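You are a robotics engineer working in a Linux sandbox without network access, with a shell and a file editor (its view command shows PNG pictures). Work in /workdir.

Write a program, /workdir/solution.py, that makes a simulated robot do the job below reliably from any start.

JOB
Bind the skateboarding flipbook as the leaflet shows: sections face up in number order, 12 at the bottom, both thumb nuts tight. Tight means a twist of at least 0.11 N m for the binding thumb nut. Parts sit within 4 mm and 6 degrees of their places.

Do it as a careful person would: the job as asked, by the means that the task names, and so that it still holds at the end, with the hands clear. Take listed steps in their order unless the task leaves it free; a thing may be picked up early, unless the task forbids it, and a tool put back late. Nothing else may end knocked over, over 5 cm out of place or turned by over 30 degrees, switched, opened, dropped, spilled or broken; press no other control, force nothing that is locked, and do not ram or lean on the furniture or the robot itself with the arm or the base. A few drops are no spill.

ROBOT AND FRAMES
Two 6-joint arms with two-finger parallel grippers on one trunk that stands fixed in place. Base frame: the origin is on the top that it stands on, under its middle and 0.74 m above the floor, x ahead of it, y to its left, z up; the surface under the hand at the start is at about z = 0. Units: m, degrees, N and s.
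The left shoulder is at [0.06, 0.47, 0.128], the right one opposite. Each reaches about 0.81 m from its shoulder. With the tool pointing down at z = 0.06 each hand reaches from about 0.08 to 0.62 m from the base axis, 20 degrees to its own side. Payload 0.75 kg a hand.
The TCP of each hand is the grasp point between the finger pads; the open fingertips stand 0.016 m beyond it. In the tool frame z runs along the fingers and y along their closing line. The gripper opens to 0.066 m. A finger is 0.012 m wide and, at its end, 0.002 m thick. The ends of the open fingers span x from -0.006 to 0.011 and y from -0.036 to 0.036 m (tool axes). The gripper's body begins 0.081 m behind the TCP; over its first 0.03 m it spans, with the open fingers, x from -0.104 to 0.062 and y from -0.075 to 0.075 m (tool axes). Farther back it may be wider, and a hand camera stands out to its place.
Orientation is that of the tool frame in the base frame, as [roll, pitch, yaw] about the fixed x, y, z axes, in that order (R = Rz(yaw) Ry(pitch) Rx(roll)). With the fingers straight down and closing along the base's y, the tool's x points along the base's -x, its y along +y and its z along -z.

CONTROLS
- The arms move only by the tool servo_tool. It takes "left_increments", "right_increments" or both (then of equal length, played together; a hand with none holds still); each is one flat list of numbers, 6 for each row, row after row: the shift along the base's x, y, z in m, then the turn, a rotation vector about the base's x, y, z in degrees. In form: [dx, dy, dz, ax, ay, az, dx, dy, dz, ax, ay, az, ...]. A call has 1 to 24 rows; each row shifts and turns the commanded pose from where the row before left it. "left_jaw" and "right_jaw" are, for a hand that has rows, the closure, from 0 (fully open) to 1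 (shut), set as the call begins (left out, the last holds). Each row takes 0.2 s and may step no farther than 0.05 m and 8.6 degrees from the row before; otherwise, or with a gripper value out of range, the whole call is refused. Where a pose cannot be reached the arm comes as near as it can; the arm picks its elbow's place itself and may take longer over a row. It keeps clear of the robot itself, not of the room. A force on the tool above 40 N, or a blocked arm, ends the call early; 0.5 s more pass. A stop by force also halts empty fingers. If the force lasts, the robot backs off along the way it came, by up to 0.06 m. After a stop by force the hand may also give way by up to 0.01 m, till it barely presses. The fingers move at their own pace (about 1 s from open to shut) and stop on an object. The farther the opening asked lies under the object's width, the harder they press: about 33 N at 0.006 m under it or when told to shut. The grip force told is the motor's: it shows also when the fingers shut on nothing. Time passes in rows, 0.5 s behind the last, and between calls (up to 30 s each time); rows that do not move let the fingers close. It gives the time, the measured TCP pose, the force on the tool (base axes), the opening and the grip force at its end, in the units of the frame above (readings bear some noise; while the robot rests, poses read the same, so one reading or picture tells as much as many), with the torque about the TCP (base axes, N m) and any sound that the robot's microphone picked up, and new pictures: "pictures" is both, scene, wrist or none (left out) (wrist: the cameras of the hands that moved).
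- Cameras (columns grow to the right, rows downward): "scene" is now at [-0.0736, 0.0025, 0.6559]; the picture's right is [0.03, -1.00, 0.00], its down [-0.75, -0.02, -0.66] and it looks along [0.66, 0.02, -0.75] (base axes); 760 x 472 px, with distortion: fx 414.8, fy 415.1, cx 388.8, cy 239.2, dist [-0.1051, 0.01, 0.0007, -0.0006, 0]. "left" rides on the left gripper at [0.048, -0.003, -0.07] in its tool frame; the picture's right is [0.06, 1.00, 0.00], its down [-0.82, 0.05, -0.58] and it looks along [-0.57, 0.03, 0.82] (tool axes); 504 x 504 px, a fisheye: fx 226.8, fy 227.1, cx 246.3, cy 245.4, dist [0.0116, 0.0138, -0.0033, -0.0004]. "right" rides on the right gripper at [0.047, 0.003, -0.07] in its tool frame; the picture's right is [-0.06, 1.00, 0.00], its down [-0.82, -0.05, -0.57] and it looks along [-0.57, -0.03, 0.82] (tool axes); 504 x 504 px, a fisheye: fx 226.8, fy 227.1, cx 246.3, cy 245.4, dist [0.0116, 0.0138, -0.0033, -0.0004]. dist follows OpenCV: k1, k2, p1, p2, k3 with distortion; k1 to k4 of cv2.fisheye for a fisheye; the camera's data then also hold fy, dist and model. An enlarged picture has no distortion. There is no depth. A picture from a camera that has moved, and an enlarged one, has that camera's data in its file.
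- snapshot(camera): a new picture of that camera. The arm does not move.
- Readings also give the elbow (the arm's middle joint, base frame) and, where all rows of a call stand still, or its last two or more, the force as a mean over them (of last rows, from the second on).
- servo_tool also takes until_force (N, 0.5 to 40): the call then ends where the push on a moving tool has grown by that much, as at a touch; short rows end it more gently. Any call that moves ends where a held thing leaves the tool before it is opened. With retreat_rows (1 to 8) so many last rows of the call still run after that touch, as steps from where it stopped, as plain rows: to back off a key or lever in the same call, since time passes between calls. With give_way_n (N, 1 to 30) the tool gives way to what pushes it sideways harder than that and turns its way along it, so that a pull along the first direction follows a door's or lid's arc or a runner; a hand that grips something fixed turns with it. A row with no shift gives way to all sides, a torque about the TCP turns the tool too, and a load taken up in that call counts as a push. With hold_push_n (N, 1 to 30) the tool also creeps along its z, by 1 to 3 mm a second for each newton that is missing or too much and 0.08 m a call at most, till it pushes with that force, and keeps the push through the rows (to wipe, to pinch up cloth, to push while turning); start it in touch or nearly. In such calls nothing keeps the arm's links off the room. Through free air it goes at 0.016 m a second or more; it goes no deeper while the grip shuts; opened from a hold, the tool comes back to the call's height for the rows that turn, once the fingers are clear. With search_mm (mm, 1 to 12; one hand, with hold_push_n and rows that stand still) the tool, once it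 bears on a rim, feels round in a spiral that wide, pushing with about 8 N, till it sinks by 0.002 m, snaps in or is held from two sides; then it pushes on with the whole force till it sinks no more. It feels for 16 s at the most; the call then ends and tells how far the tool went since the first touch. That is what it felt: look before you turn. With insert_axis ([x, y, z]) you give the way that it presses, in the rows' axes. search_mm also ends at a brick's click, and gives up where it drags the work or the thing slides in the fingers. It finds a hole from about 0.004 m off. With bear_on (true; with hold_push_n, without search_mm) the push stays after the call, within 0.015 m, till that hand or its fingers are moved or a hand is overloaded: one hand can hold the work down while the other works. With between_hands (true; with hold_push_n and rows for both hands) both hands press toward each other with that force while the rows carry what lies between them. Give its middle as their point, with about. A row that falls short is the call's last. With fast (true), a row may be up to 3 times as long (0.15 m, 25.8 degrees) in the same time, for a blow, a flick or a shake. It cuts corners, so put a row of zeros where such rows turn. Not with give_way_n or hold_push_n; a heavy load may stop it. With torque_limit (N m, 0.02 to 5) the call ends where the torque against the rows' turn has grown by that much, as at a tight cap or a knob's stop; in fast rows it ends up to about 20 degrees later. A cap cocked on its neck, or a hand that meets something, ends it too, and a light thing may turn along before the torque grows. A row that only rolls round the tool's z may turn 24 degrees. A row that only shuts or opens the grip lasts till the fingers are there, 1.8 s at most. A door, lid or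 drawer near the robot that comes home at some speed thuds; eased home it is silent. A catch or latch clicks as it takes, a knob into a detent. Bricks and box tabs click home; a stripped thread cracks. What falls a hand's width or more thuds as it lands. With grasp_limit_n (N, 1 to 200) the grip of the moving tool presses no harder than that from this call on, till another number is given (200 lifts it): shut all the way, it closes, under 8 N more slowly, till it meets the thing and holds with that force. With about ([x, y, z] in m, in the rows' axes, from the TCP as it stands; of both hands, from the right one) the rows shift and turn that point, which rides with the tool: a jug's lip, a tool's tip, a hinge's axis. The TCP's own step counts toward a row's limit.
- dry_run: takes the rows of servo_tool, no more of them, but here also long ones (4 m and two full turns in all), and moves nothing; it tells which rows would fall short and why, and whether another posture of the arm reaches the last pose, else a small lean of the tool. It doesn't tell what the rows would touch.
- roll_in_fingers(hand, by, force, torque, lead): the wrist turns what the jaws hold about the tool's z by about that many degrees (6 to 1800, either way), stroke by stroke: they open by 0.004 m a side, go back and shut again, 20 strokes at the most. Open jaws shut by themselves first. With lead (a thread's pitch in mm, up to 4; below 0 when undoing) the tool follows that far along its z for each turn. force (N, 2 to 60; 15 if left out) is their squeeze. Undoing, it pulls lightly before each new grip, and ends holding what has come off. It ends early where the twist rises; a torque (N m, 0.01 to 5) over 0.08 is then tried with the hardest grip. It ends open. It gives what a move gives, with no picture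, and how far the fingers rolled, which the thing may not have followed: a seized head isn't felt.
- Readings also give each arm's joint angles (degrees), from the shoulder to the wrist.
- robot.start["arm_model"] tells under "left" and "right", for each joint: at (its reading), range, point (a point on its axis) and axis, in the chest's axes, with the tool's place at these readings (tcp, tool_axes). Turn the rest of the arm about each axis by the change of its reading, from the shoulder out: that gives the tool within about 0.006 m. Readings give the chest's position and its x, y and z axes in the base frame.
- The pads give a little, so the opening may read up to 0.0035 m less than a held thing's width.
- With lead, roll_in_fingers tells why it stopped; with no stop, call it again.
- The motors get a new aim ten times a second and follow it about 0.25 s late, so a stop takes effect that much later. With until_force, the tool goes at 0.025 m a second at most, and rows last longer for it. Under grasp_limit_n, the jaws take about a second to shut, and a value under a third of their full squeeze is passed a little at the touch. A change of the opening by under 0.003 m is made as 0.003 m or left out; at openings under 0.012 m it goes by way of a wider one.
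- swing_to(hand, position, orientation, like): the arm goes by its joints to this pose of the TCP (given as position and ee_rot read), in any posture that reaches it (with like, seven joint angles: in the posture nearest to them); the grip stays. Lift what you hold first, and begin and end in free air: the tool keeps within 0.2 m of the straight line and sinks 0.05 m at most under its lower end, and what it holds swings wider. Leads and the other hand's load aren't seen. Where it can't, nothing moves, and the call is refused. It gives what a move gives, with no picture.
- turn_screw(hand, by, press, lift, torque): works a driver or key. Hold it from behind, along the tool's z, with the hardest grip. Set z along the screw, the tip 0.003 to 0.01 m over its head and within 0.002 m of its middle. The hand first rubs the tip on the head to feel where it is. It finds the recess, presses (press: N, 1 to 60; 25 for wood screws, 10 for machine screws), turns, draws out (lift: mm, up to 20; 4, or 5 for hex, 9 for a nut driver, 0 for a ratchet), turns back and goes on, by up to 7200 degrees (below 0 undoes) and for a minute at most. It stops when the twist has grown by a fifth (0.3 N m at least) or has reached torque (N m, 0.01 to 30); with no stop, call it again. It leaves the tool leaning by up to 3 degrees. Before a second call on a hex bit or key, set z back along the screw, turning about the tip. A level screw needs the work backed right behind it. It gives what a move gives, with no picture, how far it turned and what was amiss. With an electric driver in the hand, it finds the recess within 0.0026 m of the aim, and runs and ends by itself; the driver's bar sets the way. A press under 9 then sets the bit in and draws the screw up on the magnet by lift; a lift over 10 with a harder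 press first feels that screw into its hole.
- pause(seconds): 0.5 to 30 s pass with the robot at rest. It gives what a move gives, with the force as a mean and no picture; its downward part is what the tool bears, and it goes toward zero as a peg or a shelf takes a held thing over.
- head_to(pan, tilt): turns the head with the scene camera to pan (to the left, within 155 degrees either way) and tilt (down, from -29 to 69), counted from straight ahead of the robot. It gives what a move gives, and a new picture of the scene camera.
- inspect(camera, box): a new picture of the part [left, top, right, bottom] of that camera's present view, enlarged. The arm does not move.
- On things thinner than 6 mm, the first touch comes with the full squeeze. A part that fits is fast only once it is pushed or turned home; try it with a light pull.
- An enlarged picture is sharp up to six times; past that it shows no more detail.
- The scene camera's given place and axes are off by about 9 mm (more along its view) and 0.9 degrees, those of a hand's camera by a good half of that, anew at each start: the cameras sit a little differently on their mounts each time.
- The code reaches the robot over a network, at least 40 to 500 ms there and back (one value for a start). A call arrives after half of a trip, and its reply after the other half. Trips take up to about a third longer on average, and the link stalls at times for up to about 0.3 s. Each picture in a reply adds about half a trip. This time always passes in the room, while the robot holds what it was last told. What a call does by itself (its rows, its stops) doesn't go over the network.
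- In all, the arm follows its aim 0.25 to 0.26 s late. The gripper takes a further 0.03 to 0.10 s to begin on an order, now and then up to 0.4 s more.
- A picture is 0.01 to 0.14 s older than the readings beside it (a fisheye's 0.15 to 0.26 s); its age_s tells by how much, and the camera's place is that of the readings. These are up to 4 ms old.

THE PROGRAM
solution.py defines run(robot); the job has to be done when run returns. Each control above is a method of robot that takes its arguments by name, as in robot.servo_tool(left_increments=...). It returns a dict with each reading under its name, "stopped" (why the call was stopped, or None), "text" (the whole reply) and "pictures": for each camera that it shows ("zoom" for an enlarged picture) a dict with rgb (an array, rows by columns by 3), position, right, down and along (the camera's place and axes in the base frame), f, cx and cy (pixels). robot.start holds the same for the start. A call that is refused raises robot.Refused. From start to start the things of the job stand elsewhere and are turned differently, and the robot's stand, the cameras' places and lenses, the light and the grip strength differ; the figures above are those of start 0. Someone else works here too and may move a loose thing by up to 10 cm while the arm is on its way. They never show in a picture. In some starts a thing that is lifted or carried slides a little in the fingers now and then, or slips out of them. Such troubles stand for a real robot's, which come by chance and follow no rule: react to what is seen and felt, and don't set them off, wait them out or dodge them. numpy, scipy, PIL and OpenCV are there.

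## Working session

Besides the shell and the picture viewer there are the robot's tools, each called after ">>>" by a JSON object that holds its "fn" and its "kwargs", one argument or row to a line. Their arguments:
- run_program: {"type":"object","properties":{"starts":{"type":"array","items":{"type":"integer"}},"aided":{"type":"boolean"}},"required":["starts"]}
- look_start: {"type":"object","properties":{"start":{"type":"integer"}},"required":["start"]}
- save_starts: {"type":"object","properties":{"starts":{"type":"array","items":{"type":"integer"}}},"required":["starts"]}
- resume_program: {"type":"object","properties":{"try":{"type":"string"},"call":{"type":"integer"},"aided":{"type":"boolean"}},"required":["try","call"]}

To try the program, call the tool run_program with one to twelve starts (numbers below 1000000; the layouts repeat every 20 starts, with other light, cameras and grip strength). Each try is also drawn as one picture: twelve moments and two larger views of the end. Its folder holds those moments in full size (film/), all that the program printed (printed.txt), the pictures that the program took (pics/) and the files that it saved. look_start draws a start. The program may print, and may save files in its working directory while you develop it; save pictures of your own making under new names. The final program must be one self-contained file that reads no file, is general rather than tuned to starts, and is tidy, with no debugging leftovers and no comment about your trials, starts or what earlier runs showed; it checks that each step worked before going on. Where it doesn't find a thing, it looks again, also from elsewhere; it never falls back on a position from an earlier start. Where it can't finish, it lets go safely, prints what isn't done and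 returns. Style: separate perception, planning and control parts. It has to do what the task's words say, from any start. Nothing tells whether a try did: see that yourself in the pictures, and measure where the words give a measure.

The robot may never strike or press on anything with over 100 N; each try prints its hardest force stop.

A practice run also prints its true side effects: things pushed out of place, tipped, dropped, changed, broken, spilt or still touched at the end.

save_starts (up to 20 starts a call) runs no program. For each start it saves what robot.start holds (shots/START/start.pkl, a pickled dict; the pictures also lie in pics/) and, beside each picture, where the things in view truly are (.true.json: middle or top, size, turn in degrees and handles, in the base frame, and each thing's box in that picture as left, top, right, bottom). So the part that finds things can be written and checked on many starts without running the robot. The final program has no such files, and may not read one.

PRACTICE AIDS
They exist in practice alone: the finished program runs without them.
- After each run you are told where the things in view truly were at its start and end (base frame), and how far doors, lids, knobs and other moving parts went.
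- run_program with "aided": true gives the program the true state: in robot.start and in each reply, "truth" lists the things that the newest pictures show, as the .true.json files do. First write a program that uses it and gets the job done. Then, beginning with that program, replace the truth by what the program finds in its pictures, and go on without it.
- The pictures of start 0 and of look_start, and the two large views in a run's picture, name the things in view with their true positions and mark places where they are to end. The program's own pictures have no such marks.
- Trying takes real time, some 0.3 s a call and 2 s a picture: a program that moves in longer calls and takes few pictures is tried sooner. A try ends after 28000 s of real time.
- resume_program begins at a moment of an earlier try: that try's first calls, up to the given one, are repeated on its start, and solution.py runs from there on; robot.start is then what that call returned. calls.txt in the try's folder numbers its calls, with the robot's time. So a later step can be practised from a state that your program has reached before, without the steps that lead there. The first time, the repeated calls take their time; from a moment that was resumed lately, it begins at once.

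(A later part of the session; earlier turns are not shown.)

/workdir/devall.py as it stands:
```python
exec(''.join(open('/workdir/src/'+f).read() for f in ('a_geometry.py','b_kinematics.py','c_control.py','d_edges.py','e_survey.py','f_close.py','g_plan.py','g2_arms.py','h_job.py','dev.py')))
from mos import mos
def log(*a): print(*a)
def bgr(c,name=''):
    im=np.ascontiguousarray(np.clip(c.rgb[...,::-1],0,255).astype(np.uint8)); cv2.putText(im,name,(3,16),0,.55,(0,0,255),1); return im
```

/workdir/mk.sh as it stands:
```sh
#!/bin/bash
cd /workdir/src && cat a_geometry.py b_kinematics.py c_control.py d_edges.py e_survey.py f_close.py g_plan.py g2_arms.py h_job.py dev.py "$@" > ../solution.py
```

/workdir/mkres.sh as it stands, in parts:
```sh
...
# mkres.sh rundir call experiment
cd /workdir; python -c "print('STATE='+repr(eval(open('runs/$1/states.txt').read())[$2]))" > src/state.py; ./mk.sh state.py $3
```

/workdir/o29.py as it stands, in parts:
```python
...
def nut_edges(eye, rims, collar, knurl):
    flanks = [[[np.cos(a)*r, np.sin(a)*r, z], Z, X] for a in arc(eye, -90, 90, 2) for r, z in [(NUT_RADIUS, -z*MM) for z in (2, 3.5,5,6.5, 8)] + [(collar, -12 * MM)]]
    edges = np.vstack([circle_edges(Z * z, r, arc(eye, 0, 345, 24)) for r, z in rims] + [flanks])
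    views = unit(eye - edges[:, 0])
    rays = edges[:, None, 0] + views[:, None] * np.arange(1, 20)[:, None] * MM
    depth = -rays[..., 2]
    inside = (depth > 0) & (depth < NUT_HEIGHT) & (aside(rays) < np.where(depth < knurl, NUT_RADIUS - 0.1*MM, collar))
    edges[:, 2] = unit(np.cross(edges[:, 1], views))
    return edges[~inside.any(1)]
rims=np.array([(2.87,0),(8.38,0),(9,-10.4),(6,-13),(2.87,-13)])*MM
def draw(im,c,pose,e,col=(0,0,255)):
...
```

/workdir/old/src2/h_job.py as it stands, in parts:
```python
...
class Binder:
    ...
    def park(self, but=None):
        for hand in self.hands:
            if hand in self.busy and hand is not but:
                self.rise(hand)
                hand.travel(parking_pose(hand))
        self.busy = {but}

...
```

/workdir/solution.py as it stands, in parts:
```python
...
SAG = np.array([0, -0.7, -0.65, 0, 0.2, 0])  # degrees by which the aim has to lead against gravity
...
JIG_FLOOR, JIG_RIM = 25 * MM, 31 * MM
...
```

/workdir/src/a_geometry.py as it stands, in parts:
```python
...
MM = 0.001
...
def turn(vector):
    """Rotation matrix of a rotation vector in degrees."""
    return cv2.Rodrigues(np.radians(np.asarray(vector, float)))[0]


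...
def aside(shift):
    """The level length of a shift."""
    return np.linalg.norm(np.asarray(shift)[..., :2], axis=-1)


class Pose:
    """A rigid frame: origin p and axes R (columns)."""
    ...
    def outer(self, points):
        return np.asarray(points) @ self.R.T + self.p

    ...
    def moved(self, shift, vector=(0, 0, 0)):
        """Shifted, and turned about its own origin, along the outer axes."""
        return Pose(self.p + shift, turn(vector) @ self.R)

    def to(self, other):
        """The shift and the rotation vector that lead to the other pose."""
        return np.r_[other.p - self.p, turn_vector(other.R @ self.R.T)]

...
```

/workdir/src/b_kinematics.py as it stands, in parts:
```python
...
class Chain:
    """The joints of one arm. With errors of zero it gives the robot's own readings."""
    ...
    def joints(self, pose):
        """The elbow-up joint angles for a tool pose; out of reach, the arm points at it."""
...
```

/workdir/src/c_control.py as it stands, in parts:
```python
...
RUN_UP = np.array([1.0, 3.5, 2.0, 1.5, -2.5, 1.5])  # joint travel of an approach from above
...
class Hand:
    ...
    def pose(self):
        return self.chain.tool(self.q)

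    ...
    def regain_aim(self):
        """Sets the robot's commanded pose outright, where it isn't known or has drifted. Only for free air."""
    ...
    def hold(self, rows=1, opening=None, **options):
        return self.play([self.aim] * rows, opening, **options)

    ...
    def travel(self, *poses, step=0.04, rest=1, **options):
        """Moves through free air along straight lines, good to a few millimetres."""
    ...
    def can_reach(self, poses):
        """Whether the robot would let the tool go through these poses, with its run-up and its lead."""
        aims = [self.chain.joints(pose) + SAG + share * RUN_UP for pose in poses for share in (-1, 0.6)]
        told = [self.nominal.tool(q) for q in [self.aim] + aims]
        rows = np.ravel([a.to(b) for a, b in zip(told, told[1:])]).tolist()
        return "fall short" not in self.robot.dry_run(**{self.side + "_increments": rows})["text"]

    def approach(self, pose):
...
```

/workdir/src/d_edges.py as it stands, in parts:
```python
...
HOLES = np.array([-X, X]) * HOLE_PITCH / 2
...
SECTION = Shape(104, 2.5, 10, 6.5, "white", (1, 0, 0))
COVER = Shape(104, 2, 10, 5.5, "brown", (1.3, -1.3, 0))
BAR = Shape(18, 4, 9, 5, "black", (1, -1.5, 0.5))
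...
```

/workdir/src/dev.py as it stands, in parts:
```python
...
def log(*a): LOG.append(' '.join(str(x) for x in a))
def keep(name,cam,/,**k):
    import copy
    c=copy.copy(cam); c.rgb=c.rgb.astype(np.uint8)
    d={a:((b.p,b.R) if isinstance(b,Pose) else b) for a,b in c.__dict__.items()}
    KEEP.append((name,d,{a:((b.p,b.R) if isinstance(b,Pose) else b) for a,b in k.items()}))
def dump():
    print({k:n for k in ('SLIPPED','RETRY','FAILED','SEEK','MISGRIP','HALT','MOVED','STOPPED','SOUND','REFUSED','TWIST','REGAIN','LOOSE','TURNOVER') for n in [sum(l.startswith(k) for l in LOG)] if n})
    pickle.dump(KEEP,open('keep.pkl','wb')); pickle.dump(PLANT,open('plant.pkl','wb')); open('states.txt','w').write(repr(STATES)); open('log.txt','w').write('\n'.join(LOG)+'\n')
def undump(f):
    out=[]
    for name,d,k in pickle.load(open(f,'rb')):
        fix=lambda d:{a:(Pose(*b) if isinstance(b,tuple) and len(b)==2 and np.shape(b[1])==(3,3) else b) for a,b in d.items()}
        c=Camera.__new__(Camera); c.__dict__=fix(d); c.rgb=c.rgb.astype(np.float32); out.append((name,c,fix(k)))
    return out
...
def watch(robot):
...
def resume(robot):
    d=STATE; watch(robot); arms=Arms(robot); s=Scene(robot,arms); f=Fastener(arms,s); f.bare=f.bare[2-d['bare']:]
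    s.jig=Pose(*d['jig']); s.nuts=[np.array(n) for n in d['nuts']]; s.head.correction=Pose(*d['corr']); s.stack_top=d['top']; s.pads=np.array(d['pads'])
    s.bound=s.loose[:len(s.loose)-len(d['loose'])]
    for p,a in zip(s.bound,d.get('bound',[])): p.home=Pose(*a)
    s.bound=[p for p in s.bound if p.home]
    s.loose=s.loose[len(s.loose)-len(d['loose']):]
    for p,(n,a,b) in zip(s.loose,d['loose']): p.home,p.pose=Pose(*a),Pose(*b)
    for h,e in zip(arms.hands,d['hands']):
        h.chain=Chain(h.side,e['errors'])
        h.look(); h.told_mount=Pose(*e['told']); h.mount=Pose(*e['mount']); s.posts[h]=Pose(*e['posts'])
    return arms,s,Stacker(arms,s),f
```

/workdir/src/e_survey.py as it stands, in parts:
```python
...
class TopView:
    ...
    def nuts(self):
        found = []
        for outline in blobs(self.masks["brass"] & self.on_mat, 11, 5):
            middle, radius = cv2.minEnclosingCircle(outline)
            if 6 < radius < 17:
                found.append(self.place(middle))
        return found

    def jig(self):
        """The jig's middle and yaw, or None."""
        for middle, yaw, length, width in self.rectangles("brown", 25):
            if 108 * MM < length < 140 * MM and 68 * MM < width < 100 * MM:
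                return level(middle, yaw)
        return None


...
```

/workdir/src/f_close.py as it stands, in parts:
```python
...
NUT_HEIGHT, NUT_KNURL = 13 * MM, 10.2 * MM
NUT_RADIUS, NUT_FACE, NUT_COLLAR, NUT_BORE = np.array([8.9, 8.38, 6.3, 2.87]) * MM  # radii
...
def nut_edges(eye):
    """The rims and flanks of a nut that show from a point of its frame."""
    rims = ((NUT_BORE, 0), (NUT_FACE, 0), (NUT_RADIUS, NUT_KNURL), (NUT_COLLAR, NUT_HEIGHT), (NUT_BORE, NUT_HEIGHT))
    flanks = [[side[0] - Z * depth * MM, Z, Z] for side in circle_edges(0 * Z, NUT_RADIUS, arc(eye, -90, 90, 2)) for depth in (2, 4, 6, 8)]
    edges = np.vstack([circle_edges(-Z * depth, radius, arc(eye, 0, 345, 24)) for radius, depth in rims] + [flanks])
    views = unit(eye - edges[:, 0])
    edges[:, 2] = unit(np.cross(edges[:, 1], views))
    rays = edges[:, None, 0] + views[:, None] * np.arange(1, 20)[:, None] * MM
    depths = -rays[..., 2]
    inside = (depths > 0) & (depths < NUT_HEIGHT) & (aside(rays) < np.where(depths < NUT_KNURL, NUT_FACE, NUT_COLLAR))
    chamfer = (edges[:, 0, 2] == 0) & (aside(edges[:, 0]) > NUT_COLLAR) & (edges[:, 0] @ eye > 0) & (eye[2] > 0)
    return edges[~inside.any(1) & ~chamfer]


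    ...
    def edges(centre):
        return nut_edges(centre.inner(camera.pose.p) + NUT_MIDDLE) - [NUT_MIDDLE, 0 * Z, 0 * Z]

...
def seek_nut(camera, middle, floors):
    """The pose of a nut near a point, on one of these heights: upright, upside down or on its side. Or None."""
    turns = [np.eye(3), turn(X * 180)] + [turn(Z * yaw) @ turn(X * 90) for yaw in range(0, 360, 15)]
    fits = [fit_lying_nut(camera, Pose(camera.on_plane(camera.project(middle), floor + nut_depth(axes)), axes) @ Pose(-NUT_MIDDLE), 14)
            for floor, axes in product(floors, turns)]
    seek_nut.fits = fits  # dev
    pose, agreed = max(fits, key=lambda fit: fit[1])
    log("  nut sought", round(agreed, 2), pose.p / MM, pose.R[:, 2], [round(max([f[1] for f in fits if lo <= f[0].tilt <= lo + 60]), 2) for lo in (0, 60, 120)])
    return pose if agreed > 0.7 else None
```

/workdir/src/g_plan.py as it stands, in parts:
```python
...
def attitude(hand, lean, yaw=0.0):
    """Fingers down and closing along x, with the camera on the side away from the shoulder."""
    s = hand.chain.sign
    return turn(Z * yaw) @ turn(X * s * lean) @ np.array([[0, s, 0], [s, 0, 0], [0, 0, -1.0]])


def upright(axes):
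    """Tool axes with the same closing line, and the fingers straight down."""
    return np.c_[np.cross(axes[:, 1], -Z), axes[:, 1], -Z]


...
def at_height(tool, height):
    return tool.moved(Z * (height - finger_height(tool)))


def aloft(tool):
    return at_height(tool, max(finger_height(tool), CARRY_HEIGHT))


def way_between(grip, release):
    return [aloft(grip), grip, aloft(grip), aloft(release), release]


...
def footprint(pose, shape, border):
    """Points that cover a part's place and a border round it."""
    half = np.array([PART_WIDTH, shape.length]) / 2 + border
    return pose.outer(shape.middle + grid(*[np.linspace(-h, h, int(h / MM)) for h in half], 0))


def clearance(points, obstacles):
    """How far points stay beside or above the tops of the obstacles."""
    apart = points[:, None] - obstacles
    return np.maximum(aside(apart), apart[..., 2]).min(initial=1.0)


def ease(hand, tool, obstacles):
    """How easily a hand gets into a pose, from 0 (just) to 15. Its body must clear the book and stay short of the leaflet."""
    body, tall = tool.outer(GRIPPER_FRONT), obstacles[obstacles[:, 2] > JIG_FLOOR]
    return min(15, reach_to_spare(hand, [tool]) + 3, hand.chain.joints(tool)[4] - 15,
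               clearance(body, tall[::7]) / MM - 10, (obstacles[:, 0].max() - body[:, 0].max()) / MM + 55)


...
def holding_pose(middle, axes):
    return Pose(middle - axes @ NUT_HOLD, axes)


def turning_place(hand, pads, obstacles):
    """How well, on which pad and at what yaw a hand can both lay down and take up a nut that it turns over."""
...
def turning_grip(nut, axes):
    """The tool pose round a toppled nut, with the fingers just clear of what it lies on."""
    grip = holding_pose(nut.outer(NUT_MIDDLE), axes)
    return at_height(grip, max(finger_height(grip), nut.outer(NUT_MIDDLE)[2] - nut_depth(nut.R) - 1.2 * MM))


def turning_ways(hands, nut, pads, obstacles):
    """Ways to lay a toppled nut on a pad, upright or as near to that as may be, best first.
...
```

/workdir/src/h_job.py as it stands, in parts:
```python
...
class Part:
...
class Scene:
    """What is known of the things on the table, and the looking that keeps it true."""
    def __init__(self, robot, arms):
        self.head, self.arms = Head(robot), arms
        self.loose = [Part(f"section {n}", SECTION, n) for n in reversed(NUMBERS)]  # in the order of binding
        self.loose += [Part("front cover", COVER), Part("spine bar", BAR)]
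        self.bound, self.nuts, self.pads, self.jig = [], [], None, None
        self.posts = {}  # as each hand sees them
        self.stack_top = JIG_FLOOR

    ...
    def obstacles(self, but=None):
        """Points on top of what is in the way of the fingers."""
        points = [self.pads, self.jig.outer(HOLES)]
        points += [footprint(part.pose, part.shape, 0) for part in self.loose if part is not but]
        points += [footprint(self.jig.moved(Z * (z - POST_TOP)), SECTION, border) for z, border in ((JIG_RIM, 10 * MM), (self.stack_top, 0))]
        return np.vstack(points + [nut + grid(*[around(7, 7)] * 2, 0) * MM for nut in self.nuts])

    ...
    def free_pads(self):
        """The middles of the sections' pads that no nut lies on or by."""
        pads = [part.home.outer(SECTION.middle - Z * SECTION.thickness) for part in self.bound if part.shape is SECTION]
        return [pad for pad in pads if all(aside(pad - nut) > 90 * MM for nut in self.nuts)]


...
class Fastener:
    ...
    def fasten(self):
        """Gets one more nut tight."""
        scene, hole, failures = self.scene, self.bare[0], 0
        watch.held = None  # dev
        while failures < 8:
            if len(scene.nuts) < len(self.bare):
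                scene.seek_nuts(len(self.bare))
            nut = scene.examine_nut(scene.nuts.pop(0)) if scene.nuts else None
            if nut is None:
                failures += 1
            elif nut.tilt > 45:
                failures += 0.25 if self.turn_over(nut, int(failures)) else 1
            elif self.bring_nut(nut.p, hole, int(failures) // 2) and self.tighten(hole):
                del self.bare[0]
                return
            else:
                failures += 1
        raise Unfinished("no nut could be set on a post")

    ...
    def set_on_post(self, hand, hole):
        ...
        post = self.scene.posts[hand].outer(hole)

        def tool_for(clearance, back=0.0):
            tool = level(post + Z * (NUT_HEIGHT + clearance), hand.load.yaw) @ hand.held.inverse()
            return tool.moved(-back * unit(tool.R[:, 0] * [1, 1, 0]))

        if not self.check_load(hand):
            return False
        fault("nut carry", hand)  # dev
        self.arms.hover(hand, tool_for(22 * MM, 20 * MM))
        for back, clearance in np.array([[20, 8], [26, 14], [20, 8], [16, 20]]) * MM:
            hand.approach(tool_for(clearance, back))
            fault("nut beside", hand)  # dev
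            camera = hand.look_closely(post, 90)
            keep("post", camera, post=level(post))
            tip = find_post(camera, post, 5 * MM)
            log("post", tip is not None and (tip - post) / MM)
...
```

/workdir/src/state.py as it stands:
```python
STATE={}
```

```bash
cd /workdir; python - <<'E'
def sub(f,a,b):
    s=open(f).read(); assert s.count(a)==1,(f,a,s.count(a)); open(f,'w').write(s.replace(a,b))
sub('src/f_close.py',"""    chamfer = (edges[:, 0, 2] == 0) & (aside(edges[:, 0]) > NUT_COLLAR) & (edges[:, 0] @ eye > 0) & (eye[2] > 0)
    return edges[~inside.any(1) & ~chamfer]
""","""    return edges[~inside.any(1)]
""")
f='src/h_job.py'
sub(f,"""        self.bound, self.nuts, self.pads, self.jig = [], [], None, None
""","""        self.bound, self.pads, self.jig = [], None, None
        self.nuts, self.tight_nuts = [], []  # the tops of the loose ones, and of those on the posts
""")
sub(f,"for nut in self.nuts])","for nut in self.nuts + self.tight_nuts])")
sub(f,"                del self.bare[0]\n","                scene.tight_nuts.append(scene.jig.outer(self.bare.pop(0)) + Z * NUT_HEIGHT)\n")
sub('src/dev.py',"d=STATE; watch(robot)","d=STATE[min(STATE,key=lambda t:abs(t-robot.start['clock']))]; watch(robot)")
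sub('src/dev.py',"f.bare=f.bare[2-d['bare']:]\n    s.jig=Pose(*d['jig']);","f.bare=f.bare[2-d['bare']:]\n    s.jig=Pose(*d['jig']); s.tight_nuts=[s.jig.outer(h)+Z*NUT_HEIGHT for h in HOLES[:2-d['bare']]];")
sub('src/dev.py',"s.pads=np.array(d['pads'])\n","s.pads=np.array(d['pads'])\n    if len(d.get('bound',[]))==14: s.pads=np.vstack([footprint(Pose(*a).moved(-Z*p.shape.thickness),p.shape,-5*MM) for p,a in zip(s.loose,d['bound'])])\n")
E
sed -n '756,758p' runs/035_start85/calls.txt | cut -c1-150
cat > mkres.py <<'E'
# mkres.py index experiment run... : embeds the index-th state of each run
import sys,subprocess,numpy as np,re
idx=int(sys.argv[1]); out={}
for r in sys.argv[3:]:
    d=eval(open(f'runs/{r}/states.txt').read()); n=sorted(d)[idx]
    line=[l for l in open(f'runs/{r}/calls.txt') if re.match(rf'\s*{n}\b',l)][0]
    clock=float(re.findall(r'[\d.]+',line)[1]); e=d[n]
    for h in e['hands']: h.pop('sags',None)
    if len(e['bound'])==14: e['pads']=[]
    out[clock]=e; print(r,n,clock,len(e['bound']),np.round(e['jig'][0][:2],3),np.round(e['nuts'],3)[:,:2].tolist())
open('src/state.py','w').write('STATE='+repr(out)+'\n')
subprocess.run(['./mk.sh','state.py',sys.argv[2]])
E
cat > src/x4.py <<'E'
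def run(robot):
    import traceback
    arms,scene,stacker,fastener=resume(robot)
    rng=np.random.default_rng(int(robot.start['clock'])+SEED)
    try:
        def tighten(hole):
            print('set',watch.nuts); return True
        fastener.tighten=tighten
        global fault
        left=[3]
        def fault(where,hand):
            if where!='nut carry' or not left[0]: return
            left[0]-=1
            p=scene.jig.p+[rng.uniform(-.06,.13),rng.uniform(-.15,.07),0]
            lean=rng.choice([35,40,-50,-60]); out=hand.pose.p-hand.chain.shoulder
            tool=at_height(Pose(p,attitude(hand,lean,rng.uniform(-50,50)+(180 if lean<0 else 0)+hand.chain.sign*-25)),.115)
            log('FAULT',p,lean); hand.travel(Pose(tool.p,upright(tool.R)),tool,rest=2)
            w=hand.held_width; hand.hold(2,opening=w+.011); hand.hold(8,opening=.01); hand.held_width=w
            print('dropped',[n for n in watch.nuts]); hand.hold()
        t=watch.n; fastener.fasten(); print('ok',watch.n-t)
    except Exception as e:
        print('FAIL',repr(e)); log(traceback.format_exc())
    dump()
    arms.park()
SEED=0
E
python mkres.py 14 x4.py 035_start81 035_start82 035_start83 035_start84 035_start88 035_start91
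```

```text
756 1145.7 s snapshot
757 1149.5 s servo_tool
758 1149.8 s dry_run
035_start81 537 706.6 14 [ 0.324 -0.022] [[0.402, -0.055], [0.384, -0.149]]
035_start82 609 1030.6 14 [0.307 0.022] [[0.377, -0.004], [0.37, -0.043]]
035_start83 549 904.1 14 [ 0.333 -0.008] [[0.434, -0.054], [0.392, -0.074]]
035_start84 494 697.5 14 [ 0.308 -0.006] [[0.418, -0.07], [0.358, -0.132]]
035_start88 582 921.2 14 [0.246 0.052] [[0.331, -0.055], [0.264, -0.076]]
035_start91 612 806.7 14 [ 0.318 -0.005] [[0.45, -0.063], [0.377, -0.085]]
```

>>> {"fn": "resume_program", "kwargs": {
  "try": "035_start81",
  "call": 537,
  "aided": true
}}

```text
start 81: the program ran to its end; ended at 1904 s after 880 calls; force stops 0; side effects: none; picture: runs/036_start81/film.png
truly, at the start (base frame, m): card section one middle [0.385, -0.22, 0.018], turned -90.0 degrees; card section two middle [0.275, 0.12, 0.018], turned -90.0 degrees; card section three middle [0.495, -0.355, 0.018], turned -90.0 degrees; card section four middle [0.385, 0.255, 0.018], turned -90.0 degrees; card section five middle [0.495, 0.255, 0.018], turned -90.0 degrees; card section six middle [0.275, -0.355, 0.018], turned -90.0 degrees; card section seven middle [0.275, 0.255, 0.018], turned -90.0 degrees; card section eight middle [0.495, -0.22, 0.018], turned -90.0 degrees; card section nine middle [0.385, 0.12, 0.018], turned -90.0 degrees; card section ten middle [0.495, 0.12, 0.018], turned -90.0 degrees; card section eleven middle [0.275, -0.22, 0.018], turned -90.0 degrees; card section twelve middle [0.385, -0.355, 0.018], turned -90.0 degrees; front cover middle [0.495, -0.05, 0.018], turned -90.0 degrees; spine bar middle [0.41, 0.005, 0.019], turned -90.0 degrees; binding thumb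 nut middle [0.387, -0.041, 0.016], turned 140.0 degrees; binding thumb nut middle [0.37, -0.137, 0.016], turned 107.0 degrees
truly, at the end (base frame, m): card section one middle [0.311, -0.05, 0.054], turned -89.0 degrees; card section two middle [0.31, -0.05, 0.051], turned -90.0 degrees; card section three middle [0.309, -0.05, 0.049], turned -91.0 degrees; card section four middle [0.31, -0.05, 0.046], turned -89.0 degrees; card section five middle [0.31, -0.05, 0.044], turned -89.0 degrees; card section six middle [0.31, -0.051, 0.041], turned -90.0 degrees; card section seven middle [0.31, -0.05, 0.039], turned -91.0 degrees; card section eight middle [0.309, -0.05, 0.036], turned -91.0 degrees; card section nine middle [0.309, -0.05, 0.034], turned -91.0 degrees; card section ten middle [0.31, -0.05, 0.031], turned -90.0 degrees; card section eleven middle [0.311, -0.051, 0.029], turned -90.0 degrees; card section twelve middle [0.31, -0.051, 0.026], turned -90.0 degrees; front cover middle [0.309, -0.05, 0.056], turned -92.0 degrees; spine bar middle [0.311, -0.008, 0.059], turned -90.0 degrees; binding thumb nut middle [0.274, 0.119, 0.025], turned 90.0 degrees; binding thumb nut middle [0.37, -0.137, 0.016], turned 107.0 degrees
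dropped [([0.243, -0.007, 0.017], 97.0, 90), ([0.37, -0.137, 0.016], 107.0, 0)]
FAIL Unfinished('no nut could be set on a post')
{'SLIPPED': 1, 'SOUND': 1, 'REGAIN': 2, 'TURNOVER': 28}
```

```bash
cd /workdir; grep -E "^(TURNOVER|  laid|  nut sought|  lying nut|down|SOUND|MISGRIP)" runs/036_start81/log.txt | head -34 | cut -c1-200
```

```text
  nut sought 0.86 [403.08 -53.29  22.7 ] [ 0.02 -0.01  1.  ] [np.float64(0.86), np.float64(0.56), np.float64(0.57)]
down [ 0.31 -0.52  0.94 -0.08  0.1   0.13]
SOUND 23 heard: thud
  nut sought 0.85 [252.3  -19.12  19.15] [-1.   -0.09  0.03] [np.float64(0.59), np.float64(0.85), np.float64(0.48)]
TURNOVER left [-1.   -0.09  0.03] [-0.17 -0.02 -0.98] [-0.17  0.   -0.98] [-1.    0.    0.03] [0.29 0.11 0.02] 45
  lying nut 0.92 [-0.38 -1.97 -2.24  0.41 -2.54  0.59]
  lying nut 0.85 [-0.05  0.09 -0.76  0.3   0.05  0.75]
down [ 0.48  0.4  -0.08 -0.66 -0.04 -0.34]
  laid 66 [([0.274, 0.12, 0.025], 90.0, 90), ([0.37, -0.137, 0.016], 107.0, 0)]
  nut sought 0.93 [283.26 105.92  25.93] [-1.   -0.01  0.01] [np.float64(0.54), np.float64(0.93), np.float64(0.45)]
TURNOVER left [-1.   -0.01  0.01] [ 0.  0. -1.] [ 0.  0. -1.] [-1.    0.    0.01] [0.29 0.11 0.02] 74
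  lying nut 0.89 [ 0.    0.4  -0.7  -0.07 -0.66 -0.55]
down [ 0.62 -0.08  1.52  0.37  0.32 -0.06]
  laid 90 [([0.274, 0.119, 0.025], 90.0, 90), ([0.37, -0.137, 0.016], 107.0, 0)]
  nut sought 0.92 [282.76 105.17  26.06] [-1.   -0.02  0.01] [np.float64(0.51), np.float64(0.92), np.float64(0.46)]
TURNOVER left [-1.   -0.02  0.01] [ 0.  0. -1.] [ 0.  0. -1.] [-1.    0.    0.01] [0.29 0.11 0.02] 97
  lying nut 0.87 [ 0.02  0.45 -0.78 -0.06 -1.53 -1.55]
down [ 0.2   0.22 -0.34 -0.03  0.08 -0.29]
  laid 114 [([0.276, 0.119, 0.025], 90.0, 90), ([0.37, -0.137, 0.016], 107.0, 0)]
  nut sought 0.98 [285.03 104.79  25.76] [-1.   -0.01 -0.  ] [np.float64(0.49), np.float64(0.98), np.float64(0.46)]
TURNOVER left [-1.   -0.01 -0.  ] [ 0.  0. -1.] [ 0.  0. -1.] [-1.  0. -0.] [0.29 0.11 0.02] 122
  lying nut 0.91 [-0.1   0.03 -0.85 -0.06 -0.4  -0.36]
down [ 0.64 -0.15  0.03 -0.2  -0.03 -0.18]
  laid 137 [([0.274, 0.12, 0.025], 90.0, 90), ([0.37, -0.137, 0.016], 107.0, 0)]
  nut sought 0.94 [282.76 106.1   25.9 ] [-1.   -0.02  0.01] [np.float64(0.51), np.float64(0.94), np.float64(0.42)]
TURNOVER left [-1.   -0.02  0.01] [ 0.  0. -1.] [ 0.  0. -1.] [-1.    0.    0.01] [0.29 0.11 0.02] 145
  lying nut 0.96 [ 0.09  0.36 -0.66 -0.08 -0.65 -0.56]
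down [ 0.52 -0.28  1.48  0.29 -0.09 -0.06]
  laid 162 [([0.275, 0.119, 0.025], 91.0, 90), ([0.37, -0.137, 0.016], 107.0, 0)]
  nut sought 0.97 [283.7  105.32  25.88] [-1.   -0.01 -0.  ] [np.float64(0.39), np.float64(0.97), np.float64(0.53)]
TURNOVER left [-1.   -0.01 -0.  ] [-0.    0.17 -0.98] [ 0.    0.17 -0.98] [-1.  0. -0.] [0.29 0.11 0.02] 172
  lying nut 0.89 [ 0.75 -0.17 -0.98 -0.07 -0.79 -0.06]
down [ 1.87  0.34  0.7  -0.38 -0.52 -0.04]
  laid 192 [([0.273, 0.122, 0.025], 90.0, 90), ([0.37, -0.137, 0.016], 107.0, 0)]
```

```bash
cd /workdir; sed -n '603,616p' runs/036_start81/calls.txt | cut -c1-60; cat > o31.py <<'E'
exec(open('devall.py').read()); exec(open('src/state.py').read())
import time
class H: pass
def world(d):
    hands=[]
    for side,e in zip(('left','right'),d['hands']):
        h=H(); h.side=side; h.chain=Chain(side,e['errors']); h.mount=Pose(*e['mount']); hands.append(h)
    s=Scene.__new__(Scene); s.loose=[]; s.jig=Pose(*d['jig']); s.nuts=[np.array(d['nuts'][1])]; s.tight_nuts=[]; s.stack_top=d['top']
    s.bound=[Part('',sh) for sh in [SECTION]*12+[COVER,BAR]]
    for p,a in zip(s.bound,d['bound']): p.home=Pose(*a)
    s.pads=np.vstack([footprint(p.home.moved(-Z*p.shape.thickness),p.shape,-5*MM) for p in s.bound])
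    return hands,s
if __name__=='__main__':
    hands,s=world(STATE[706.6]); ob=s.obstacles()
    R=turn(Z*-90)@turn(X*90); nut=Pose([.283,.106,.026],R); print(R[:,2])
    for h in hands:
        t=time.time(); w,pad,f=turning_place(h,s.free_pads(),ob); print(h.side,w,pad,f,time.time()-t)
        for lean in (30,-45): tool=holding_pose(pad+Z*.009,attitude(h,lean,f)); print(lean,h.chain.joints(tool),ease(h,tool,ob))
    t=time.time(); W=turning_ways(hands,nut,s.free_pads(),ob); print(time.time()-t)
    for h,a,b,pad in W[:6]: print(h.side,a[:,2],b[:,2],(b@a.T@R)[:,2],h.chain.joints(turning_grip(nut,a)))
E
python o31.py
```

```text
603 809.9 s servo_tool
604 810.1 s dry_run
605 814.3 s servo_tool
606 814.5 s inspect
607 818.9 s dry_run
608 819.0 s dry_run
609 819.2 s dry_run
610 819.3 s dry_run
611 819.4 s dry_run
612 821.4 s servo_tool
613 823.3 s servo_tool
614 824.9 s servo_tool
615 825.0 s inspect
616 827.5 s servo_tool
[-1. -0.  0.]
left 14.889072513098464 [0.29 0.11 0.02] 90 0.8905823230743408
30 [ 73.85  15.48 114.16 -41.27  47.35 -77.55] 15
-45 [  45.07   39.88   78.29   28.33   95.71 -139.17] 15
right 13.586963754631338 [ 0.29 -0.23  0.02] 270 0.9254152774810791
30 [ 67.62   1.47 135.49 -47.17  39.84 -79.98] 15
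-45 [  35.22   29.56   98.     22.61   91.34 -155.47] 15
2.1407318115234375
left [ 0.5  -0.   -0.87] [-0.71  0.   -0.71] [-0.26 -0.    0.97] [ 74.3   15.47 114.16 -41.22  47.56 -77.2 ]
left [ 0.34 -0.   -0.94] [-0.71  0.   -0.71] [-0.42 -0.    0.91] [ 69.5   15.25 110.85 -26.3   48.19 -92.91]
left [ 0.  0. -1.] [ 0.  0. -1.] [-1.  0.  0.] [ 59.98  19.37 101.34  -1.35  58.43 -28.23]
left [ 0.  0. -1.] [ 0.  0. -1.] [-1.  0.  0.] [ 59.41  19.21 101.61  -1.35  58.33  61.21]
left [ 0.  0. -1.] [ 0.  0. -1.] [-1.  0.  0.] [ 59.55  18.55 102.66  -1.35  57.93 151.34]
left [ 0.  0. -1.] [ 0.  0. -1.] [-1. -0.  0.] [  60.13   18.72  102.39   -1.34   58.03 -118.08]
```

```bash
cd /workdir; cat > src/x5.py <<'E'
def run(robot):
    arms,scene,stacker,fastener=resume(robot)
    del scene.nuts[0]
    R=turn(Z*-90)@turn(X*90); nut=Pose([.283,.106,.026],R)
    hand=arms.hands[0]; hand.regain_aim(); print(hand.q)
    def dry(poses):
        told=[hand.nominal.tool(q) for q in [hand.aim]+[hand.chain.joints(p)+SAG for p in poses]]
        return robot.dry_run(left_increments=np.ravel([a.to(b) for a,b in zip(told,told[1:])]).tolist())['text'][:420]
    h,a,b,pad=turning_ways(arms.hands,nut,scene.free_pads(),scene.obstacles())[0]
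    g,r=turning_grip(nut,a),holding_pose(pad+Z*.009,b)
    print(dry([aloft(g),g])); print(dry([aloft(r),r])); print(dry(way_between(g,r)))
    for lean in (-25,-30,-35,-40,-45):
        for yaw in (90,150,180,210,270):
            r=holding_pose(pad+Z*.009,attitude(hand,lean,yaw)); t=dry([aloft(r),r]); print(lean,yaw,round(hand.chain.joints(r)[5]),'fall short' not in t,end='; ')
        print()
E
python mkres.py 14 x5.py 035_start81
```

```text
035_start81 537 706.6 14 [ 0.324 -0.022] [[0.402, -0.055], [0.384, -0.149]]
```

>>> {"fn": "resume_program", "kwargs": {
  "try": "036_start81",
  "call": 606
}}

```text
start 81: the program ran to its end; ended at 823 s after 31 calls; force stops 0; side effects: none; picture: runs/037_start81/film.png
truly, at the start (base frame, m): card section one middle [0.385, -0.22, 0.018], turned -90.0 degrees; card section two middle [0.275, 0.12, 0.018], turned -90.0 degrees; card section three middle [0.495, -0.355, 0.018], turned -90.0 degrees; card section four middle [0.385, 0.255, 0.018], turned -90.0 degrees; card section five middle [0.495, 0.255, 0.018], turned -90.0 degrees; card section six middle [0.275, -0.355, 0.018], turned -90.0 degrees; card section seven middle [0.275, 0.255, 0.018], turned -90.0 degrees; card section eight middle [0.495, -0.22, 0.018], turned -90.0 degrees; card section nine middle [0.385, 0.12, 0.018], turned -90.0 degrees; card section ten middle [0.495, 0.12, 0.018], turned -90.0 degrees; card section eleven middle [0.275, -0.22, 0.018], turned -90.0 degrees; card section twelve middle [0.385, -0.355, 0.018], turned -90.0 degrees; front cover middle [0.495, -0.05, 0.018], turned -90.0 degrees; spine bar middle [0.41, 0.005, 0.019], turned -90.0 degrees; binding thumb nut middle [0.387, -0.041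, 0.016], turned 140.0 degrees; binding thumb nut middle [0.37, -0.137, 0.016], turned 107.0 degrees
truly, at the end (base frame, m): card section one middle [0.311, -0.05, 0.054], turned -89.0 degrees; card section two middle [0.31, -0.05, 0.051], turned -90.0 degrees; card section three middle [0.309, -0.05, 0.049], turned -91.0 degrees; card section four middle [0.31, -0.05, 0.046], turned -90.0 degrees; card section five middle [0.31, -0.05, 0.044], turned -90.0 degrees; card section six middle [0.31, -0.051, 0.041], turned -90.0 degrees; card section seven middle [0.31, -0.05, 0.039], turned -91.0 degrees; card section eight middle [0.309, -0.05, 0.036], turned -91.0 degrees; card section nine middle [0.309, -0.05, 0.034], turned -91.0 degrees; card section ten middle [0.31, -0.05, 0.031], turned -90.0 degrees; card section eleven middle [0.311, -0.05, 0.029], turned -90.0 degrees; card section twelve middle [0.31, -0.051, 0.026], turned -90.0 degrees; front cover middle [0.309, -0.05, 0.056], turned -92.0 degrees; spine bar middle [0.311, -0.008, 0.059], turned -90.0 degrees; binding thumb nut middle [0.274, 0.12, 0.025], turned 90.0 degrees; binding thumb nut middle [0.37, -0.137, 0.016], turned 107.0 degrees
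[ 60.67  18.69  86.22   1.22  70.38 151.66]
left hand would fall short: row 1, 2 (row 1: joint 6 at its end (1 is at the shoulder); short by 0.037 m and 70.0 degrees; another posture of the arm reaches the last pose)
left hand would fall short: row 1, 2 (row 1: joint 6 at its end (1 is at the shoulder); short by 0.033 m and 68.0 degrees; another posture of the arm reaches the last pose)
left hand would fall short: row 1, 2, 3, 4, 5 (row 1: joint 6 at its end (1 is at the shoulder); short by 0.037 m and 70.0 degrees; another posture of the arm reaches the last pose)
-25 90 -134 False; -25 150 -91 False; -25 180 -59 False; -25 210 -1 True; -25 270 93 True; 
-30 90 -136 False; -30 150 -98 False; -30 180 -71 False; -30 210 -2 True; -30 270 101 True; 
-35 90 -137 False; -35 150 -106 False; -35 180 -86 False; -35 210 -7 True; -35 270 109 True; 
-40 90 -138 False; -40 150 -113 False; -40 180 -102 False; -40 210 -105 False; -40 270 117 True; 
-45 90 -139 False; -45 150 -120 False; -45 180 -117 False; -45 210 -169 False; -45 270 124 True;
```

```bash
cd /workdir; python - <<'E'
def sub(f,a,b):
    s=open(f).read(); assert s.count(a)==1,(f,a,s.count(a)); open(f,'w').write(s.replace(a,b))
sub('src/c_control.py','''        aims = [self.chain.joints(pose) + SAG + share * RUN_UP for pose in poses for share in (-1, 0.6)]
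        told = [self.nominal.tool(q) for q in [self.aim] + aims]
        rows = np.ravel([a.to(b) for a, b in zip(told, told[1:])]).tolist()
        return "fall short" not in self.robot.dry_run(**{self.side + "_increments": rows})["text"]
''','''        aims = [self.aim]
        for pose, share in product(poses, (-1, 0.6)):
            aim = self.chain.joints(pose) + SAG + share * RUN_UP
            aims += list(np.linspace(aims[-1], aim, int(abs(aim[5] - aims[-1][5]) / 90) + 2)[1:])
        told = [self.nominal.tool(q) for q in aims]
        rows = np.ravel([a.to(b) for a, b in zip(told, told[1:])]).tolist()
        try:
            text = self.robot.dry_run(**{self.side + "_increments": rows})["text"]
        except self.robot.Refused:
            return False
        log("  dry", text[:150]) if "fall short" in text else None
        return "fall short" not in text
''')
sub('src/f_close.py',"[round(max([f[1] for f in fits if lo <= f[0].tilt <= lo + 60]), 2) for lo in (0, 60, 120)]","np.array([max([f[1] for f in fits if lo <= f[0].tilt <= lo + 60]) for lo in (0, 60, 120)])")
E
python mkres.py 14 x4.py 035_start81 035_start82 035_start83 035_start84 035_start88 035_start91 >/dev/null
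```

```text
(no output)
```

>>> {"fn": "resume_program", "kwargs": {
  "try": "035_start81",
  "call": 537,
  "aided": true
}}

```text
start 81: the simulator could not run this start; take another
```

```bash
cd /workdir; python -c "import ast;ast.parse(open('solution.py').read());print('parses')"; ls runs | tail -3
```

```text
parses
036_start81
037_start81
038_start81
```

>>> {"fn": "resume_program", "kwargs": {
  "try": "035_start82",
  "call": 609,
  "aided": true
}}

```text
start 82: the program ran to its end; ended at 2207 s after 586 calls; force stops 0; side effects: none; picture: runs/039_start82/film.png
truly, at the start (base frame, m): card section one middle [0.385, -0.17, 0.018], turned -90.0 degrees; card section two middle [0.275, 0.17, 0.018], turned -90.0 degrees; card section three middle [0.495, -0.305, 0.018], turned -90.0 degrees; card section four middle [0.385, 0.305, 0.018], turned -90.0 degrees; card section five middle [0.495, 0.305, 0.018], turned -90.0 degrees; card section six middle [0.275, -0.305, 0.018], turned -90.0 degrees; card section seven middle [0.275, 0.305, 0.018], turned -90.0 degrees; card section eight middle [0.495, -0.17, 0.018], turned -90.0 degrees; card section nine middle [0.385, 0.17, 0.018], turned -90.0 degrees; card section ten middle [0.495, 0.17, 0.018], turned -90.0 degrees; card section eleven middle [0.275, -0.17, 0.018], turned -90.0 degrees; card section twelve middle [0.385, -0.305, 0.018], turned -90.0 degrees; front cover middle [0.495, 0.0, 0.018], turned -90.0 degrees; spine bar middle [0.41, 0.055, 0.019], turned -90.0 degrees; binding thumb nut middle [0.378, 0.017, 0.016], turned 120.0 degrees; binding thumb nut middle [0.372, -0.022, 0.016], turned 47.0 degrees
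truly, at the end (base frame, m): card section one middle [0.311, 0.0, 0.054], turned -89.0 degrees; card section two middle [0.311, 0.0, 0.051], turned -89.0 degrees; card section three middle [0.311, 0.0, 0.049], turned -89.0 degrees; card section four middle [0.311, 0.0, 0.046], turned -89.0 degrees; card section five middle [0.311, 0.0, 0.044], turned -89.0 degrees; card section six middle [0.311, 0.0, 0.041], turned -89.0 degrees; card section seven middle [0.311, 0.0, 0.039], turned -89.0 degrees; card section eight middle [0.31, 0.0, 0.036], turned -91.0 degrees; card section nine middle [0.31, 0.0, 0.034], turned -90.0 degrees; card section ten middle [0.311, 0.0, 0.031], turned -90.0 degrees; card section eleven middle [0.311, 0.0, 0.029], turned -89.0 degrees; card section twelve middle [0.31, 0.0, 0.026], turned -90.0 degrees; front cover middle [0.311, 0.0, 0.056], turned -89.0 degrees; spine bar middle [0.31, 0.042, 0.059], turned -89.0 degrees; binding thumb nut middle [0.277, 0.17, 0.025], turned -88.0 degrees; binding thumb nut middle [0.372, -0.022, 0.016], turned 47.0 degrees
dropped [([0.311, -0.121, 0.016], 25.0, 0), ([0.372, -0.022, 0.016], 47.0, 0)]
dropped [([0.495, 0.047, 0.017], 1.0, 90), ([0.372, -0.022, 0.016], 47.0, 0)]
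FAIL Unfinished('no nut could be set on a post')
{'SLIPPED': 2, 'SOUND': 2, 'REGAIN': 2, 'TURNOVER': 18}
```

```bash
cd /workdir; grep -E "^(TURNOVER|  laid|  nut sought|  lying nut|down|SOUND|MISGRIP|  dry|HALT|STOP)" runs/039_start82/log.txt | head -34 | cut -c1-190
```

```text
  nut sought 0.9 [376.62  -3.52  21.38] [ 0. -0.  1.] [0.9  0.55 0.53]
down [ 1.36 -0.62  2.33 -0.08  0.    0.11]
SOUND 24 heard: thud
  nut sought 0.87 [ 307.17 -137.97   25.2 ] [-0.01 -0.01  1.  ] [0.87 0.58 0.57]
down [ 0.99  0.08  1.7  -0.24  0.01  0.41]
SOUND 49 heard: thud
  nut sought 0.86 [494.47  17.08  16.57] [ 0.01 -1.   -0.  ] [0.48 0.86 0.48]
TURNOVER left [ 0.01 -1.   -0.  ] [ 0.34  0.   -0.94] [-0.   -0.34 -0.94] [-1.  0. -0.] [0.28 0.15 0.02] 61
  lying nut 0.96 [-0.95  0.84 -0.11  0.67  0.09 -0.04]
  lying nut 0.79 [-0.57 -0.24 -0.68  0.23  0.01  0.32]
down [ 0.28  0.74 -7.87 -0.33 -0.44  0.18]
  nut sought 0.84 [494.13  17.49  16.77] [ 0.01 -1.   -0.  ] [0.49 0.84 0.52]
TURNOVER left [ 0.01 -1.   -0.  ] [ 0.5   0.   -0.87] [-0.   -0.5  -0.87] [-1.  0. -0.] [0.28 0.15 0.02] 87
  lying nut 0.91 [-0.83  0.35 -1.15  1.08 -0.    0.19]
  lying nut 0.96 [-0.05 -0.13 -0.01  0.48  0.02 -0.11]
down [-0.28  0.5  -8.11 -0.39 -0.14 -0.19]
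  nut sought 0.87 [494.5   17.21  16.62] [ 0.01 -1.   -0.  ] [0.55 0.87 0.59]
TURNOVER left [ 0.01 -1.   -0.  ] [ 0.   -0.5  -0.87] [-0.71  0.   -0.71] [ 0.26  0.   -0.97] [0.28 0.15 0.02] 124
  lying nut 0.94 [-0.12  1.39 -0.98  1.07  0.06 -0.13]
  lying nut 0.91 [ 0.17  0.04  0.21  0.05  0.04 -0.01]
down [ 0.86  0.26 -0.32 -0.62 -1.01 -0.84]
  laid 154 [([0.276, 0.169, 0.024], 151.0, 180), ([0.372, -0.022, 0.016], 47.0, 0)]
  nut sought 0.84 [278.16 149.53  17.4 ] [-0.01 -0.01 -1.  ] [0.7  0.68 0.84]
TURNOVER left [-0.01 -0.01 -1.  ] [-0.5   0.03 -0.87] [-0.71  0.   -0.71] [-0.96  0.01 -0.27] [0.28 0.15 0.02] 163
  lying nut 0.81 [ 1.07 -0.61 -0.57  0.17 -0.15 -0.62]
down [ 1.15  0.34  1.01 -0.79 -0.09 -0.77]
  laid 182 [([0.277, 0.171, 0.025], -88.0, 90), ([0.372, -0.022, 0.016], 47.0, 0)]
  nut sought 0.96 [271.81 151.63  25.92] [-1.   -0.02  0.02] [0.51 0.96 0.47]
TURNOVER left [-1.   -0.02  0.02] [ 0.  0. -1.] [ 0.  0. -1.] [-1.   -0.    0.02] [0.28 0.15 0.02] 191
  lying nut 0.89 [ 0.41  0.03 -0.99 -0.05 -0.74 -0.63]
down [ 0.9  -0.75 -0.42  0.1   0.03 -0.14]
  laid 206 [([0.272, 0.17, 0.025], -89.0, 90), ([0.372, -0.022, 0.016], 47.0, 0)]
  nut sought 0.92 [267.67 150.7   26.13] [-1.   -0.01  0.02] [0.45 0.92 0.46]
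TURNOVER left [-1.   -0.01  0.02] [ 0.  0. -1.] [ 0.  0. -1.] [-1.   -0.    0.02] [0.28 0.15 0.02] 214
```

```bash
cd /workdir; grep -c "  dry" runs/039_start82/log.txt; cat > o32.py <<'E'
exec(open('o31.py').read().split("if __name__")[0])
hands,s=world(STATE[1030.6]); ob=s.obstacles()
R=turn(Z*-90)@turn(X*90); nut=Pose([.2718,.1516,.026],R)
h=hands[0]; w,pad,f=turning_place(h,s.free_pads(),ob); print(w,pad,f)
for lean in (0,10,20,30):
    g=turning_grip(nut,attitude(h,lean,f)); body=g.outer(GRIPPER_FRONT); tall=ob[ob[:,2]>JIG_FLOOR]
    print(lean,h.chain.joints(g),ease(h,g,ob),clearance(body,tall[::7]))
W=turning_ways(hands,nut,s.free_pads(),ob)
for h,a,b,pad in W[:3]: print(h.side,a[:,2],b[:,2],(b@a.T@R)[:,2],h.chain.joints(turning_grip(nut,a)))
K=undump('runs/039_start82/keep.pkl'); E=[k for k in K if k[0]=='examine']
c=[k for k in K if k[0]=='nuts'][-1][1]
ims=[bgr(E[i][1],str(i)) for i in (2,5,6)]+[bgr([k for k in K if k[0]=='lying'][0][1])]
o=[k for k in K if k[0] in('nuts','overview')]; print([(k[0],k[1].rgb.shape) for k in o])
mos(ims,'pics/a.png',4,.6)
E
python o32.py
```

```text
0
14.421112428704815 [0.28 0.15 0.02] 90
0 [  54.47   11.69  113.48    0.55   54.4  -125.87] 15 0.054592923694087706
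10 [  59.4     9.09  118.15  -11.03   47.89 -113.6 ] 15 0.053395904801552874
20 [ 64.68   7.84 122.35 -25.75  43.87 -97.63] 15 0.05426733965638411
30 [ 70.06   8.08 125.91 -42.15  43.42 -79.45] 15 0.057813555076181425
left [ 0.5  -0.   -0.87] [-0.71  0.   -0.71] [-0.26 -0.    0.97] [ 70.06   8.08 125.91 -42.15  43.42 -79.45]
left [ 0.34 -0.   -0.94] [-0.71  0.   -0.71] [-0.42 -0.    0.91] [ 64.68   7.84 122.35 -25.75  43.87 -97.63]
left [ 0.  0. -1.] [ 0.  0. -1.] [-1.  0.  0.] [ 54.35  12.35 112.5    0.55  54.73 -35.99]
[('nuts', (504, 504, 3)), ('overview', (472, 760, 3)), ('nuts', (472, 760, 3)), ('nuts', (504, 504, 3)), ('overview', (472, 760, 3)), ('nuts', (472, 760, 3)), ('nuts', (504, 504, 3)), ('overview', (472, 760, 3)), ('nuts', (472, 760, 3)), ('nuts', (504, 504, 3)), ('overview', (472, 760, 3)), ('nuts', (472, 760, 3))]
```

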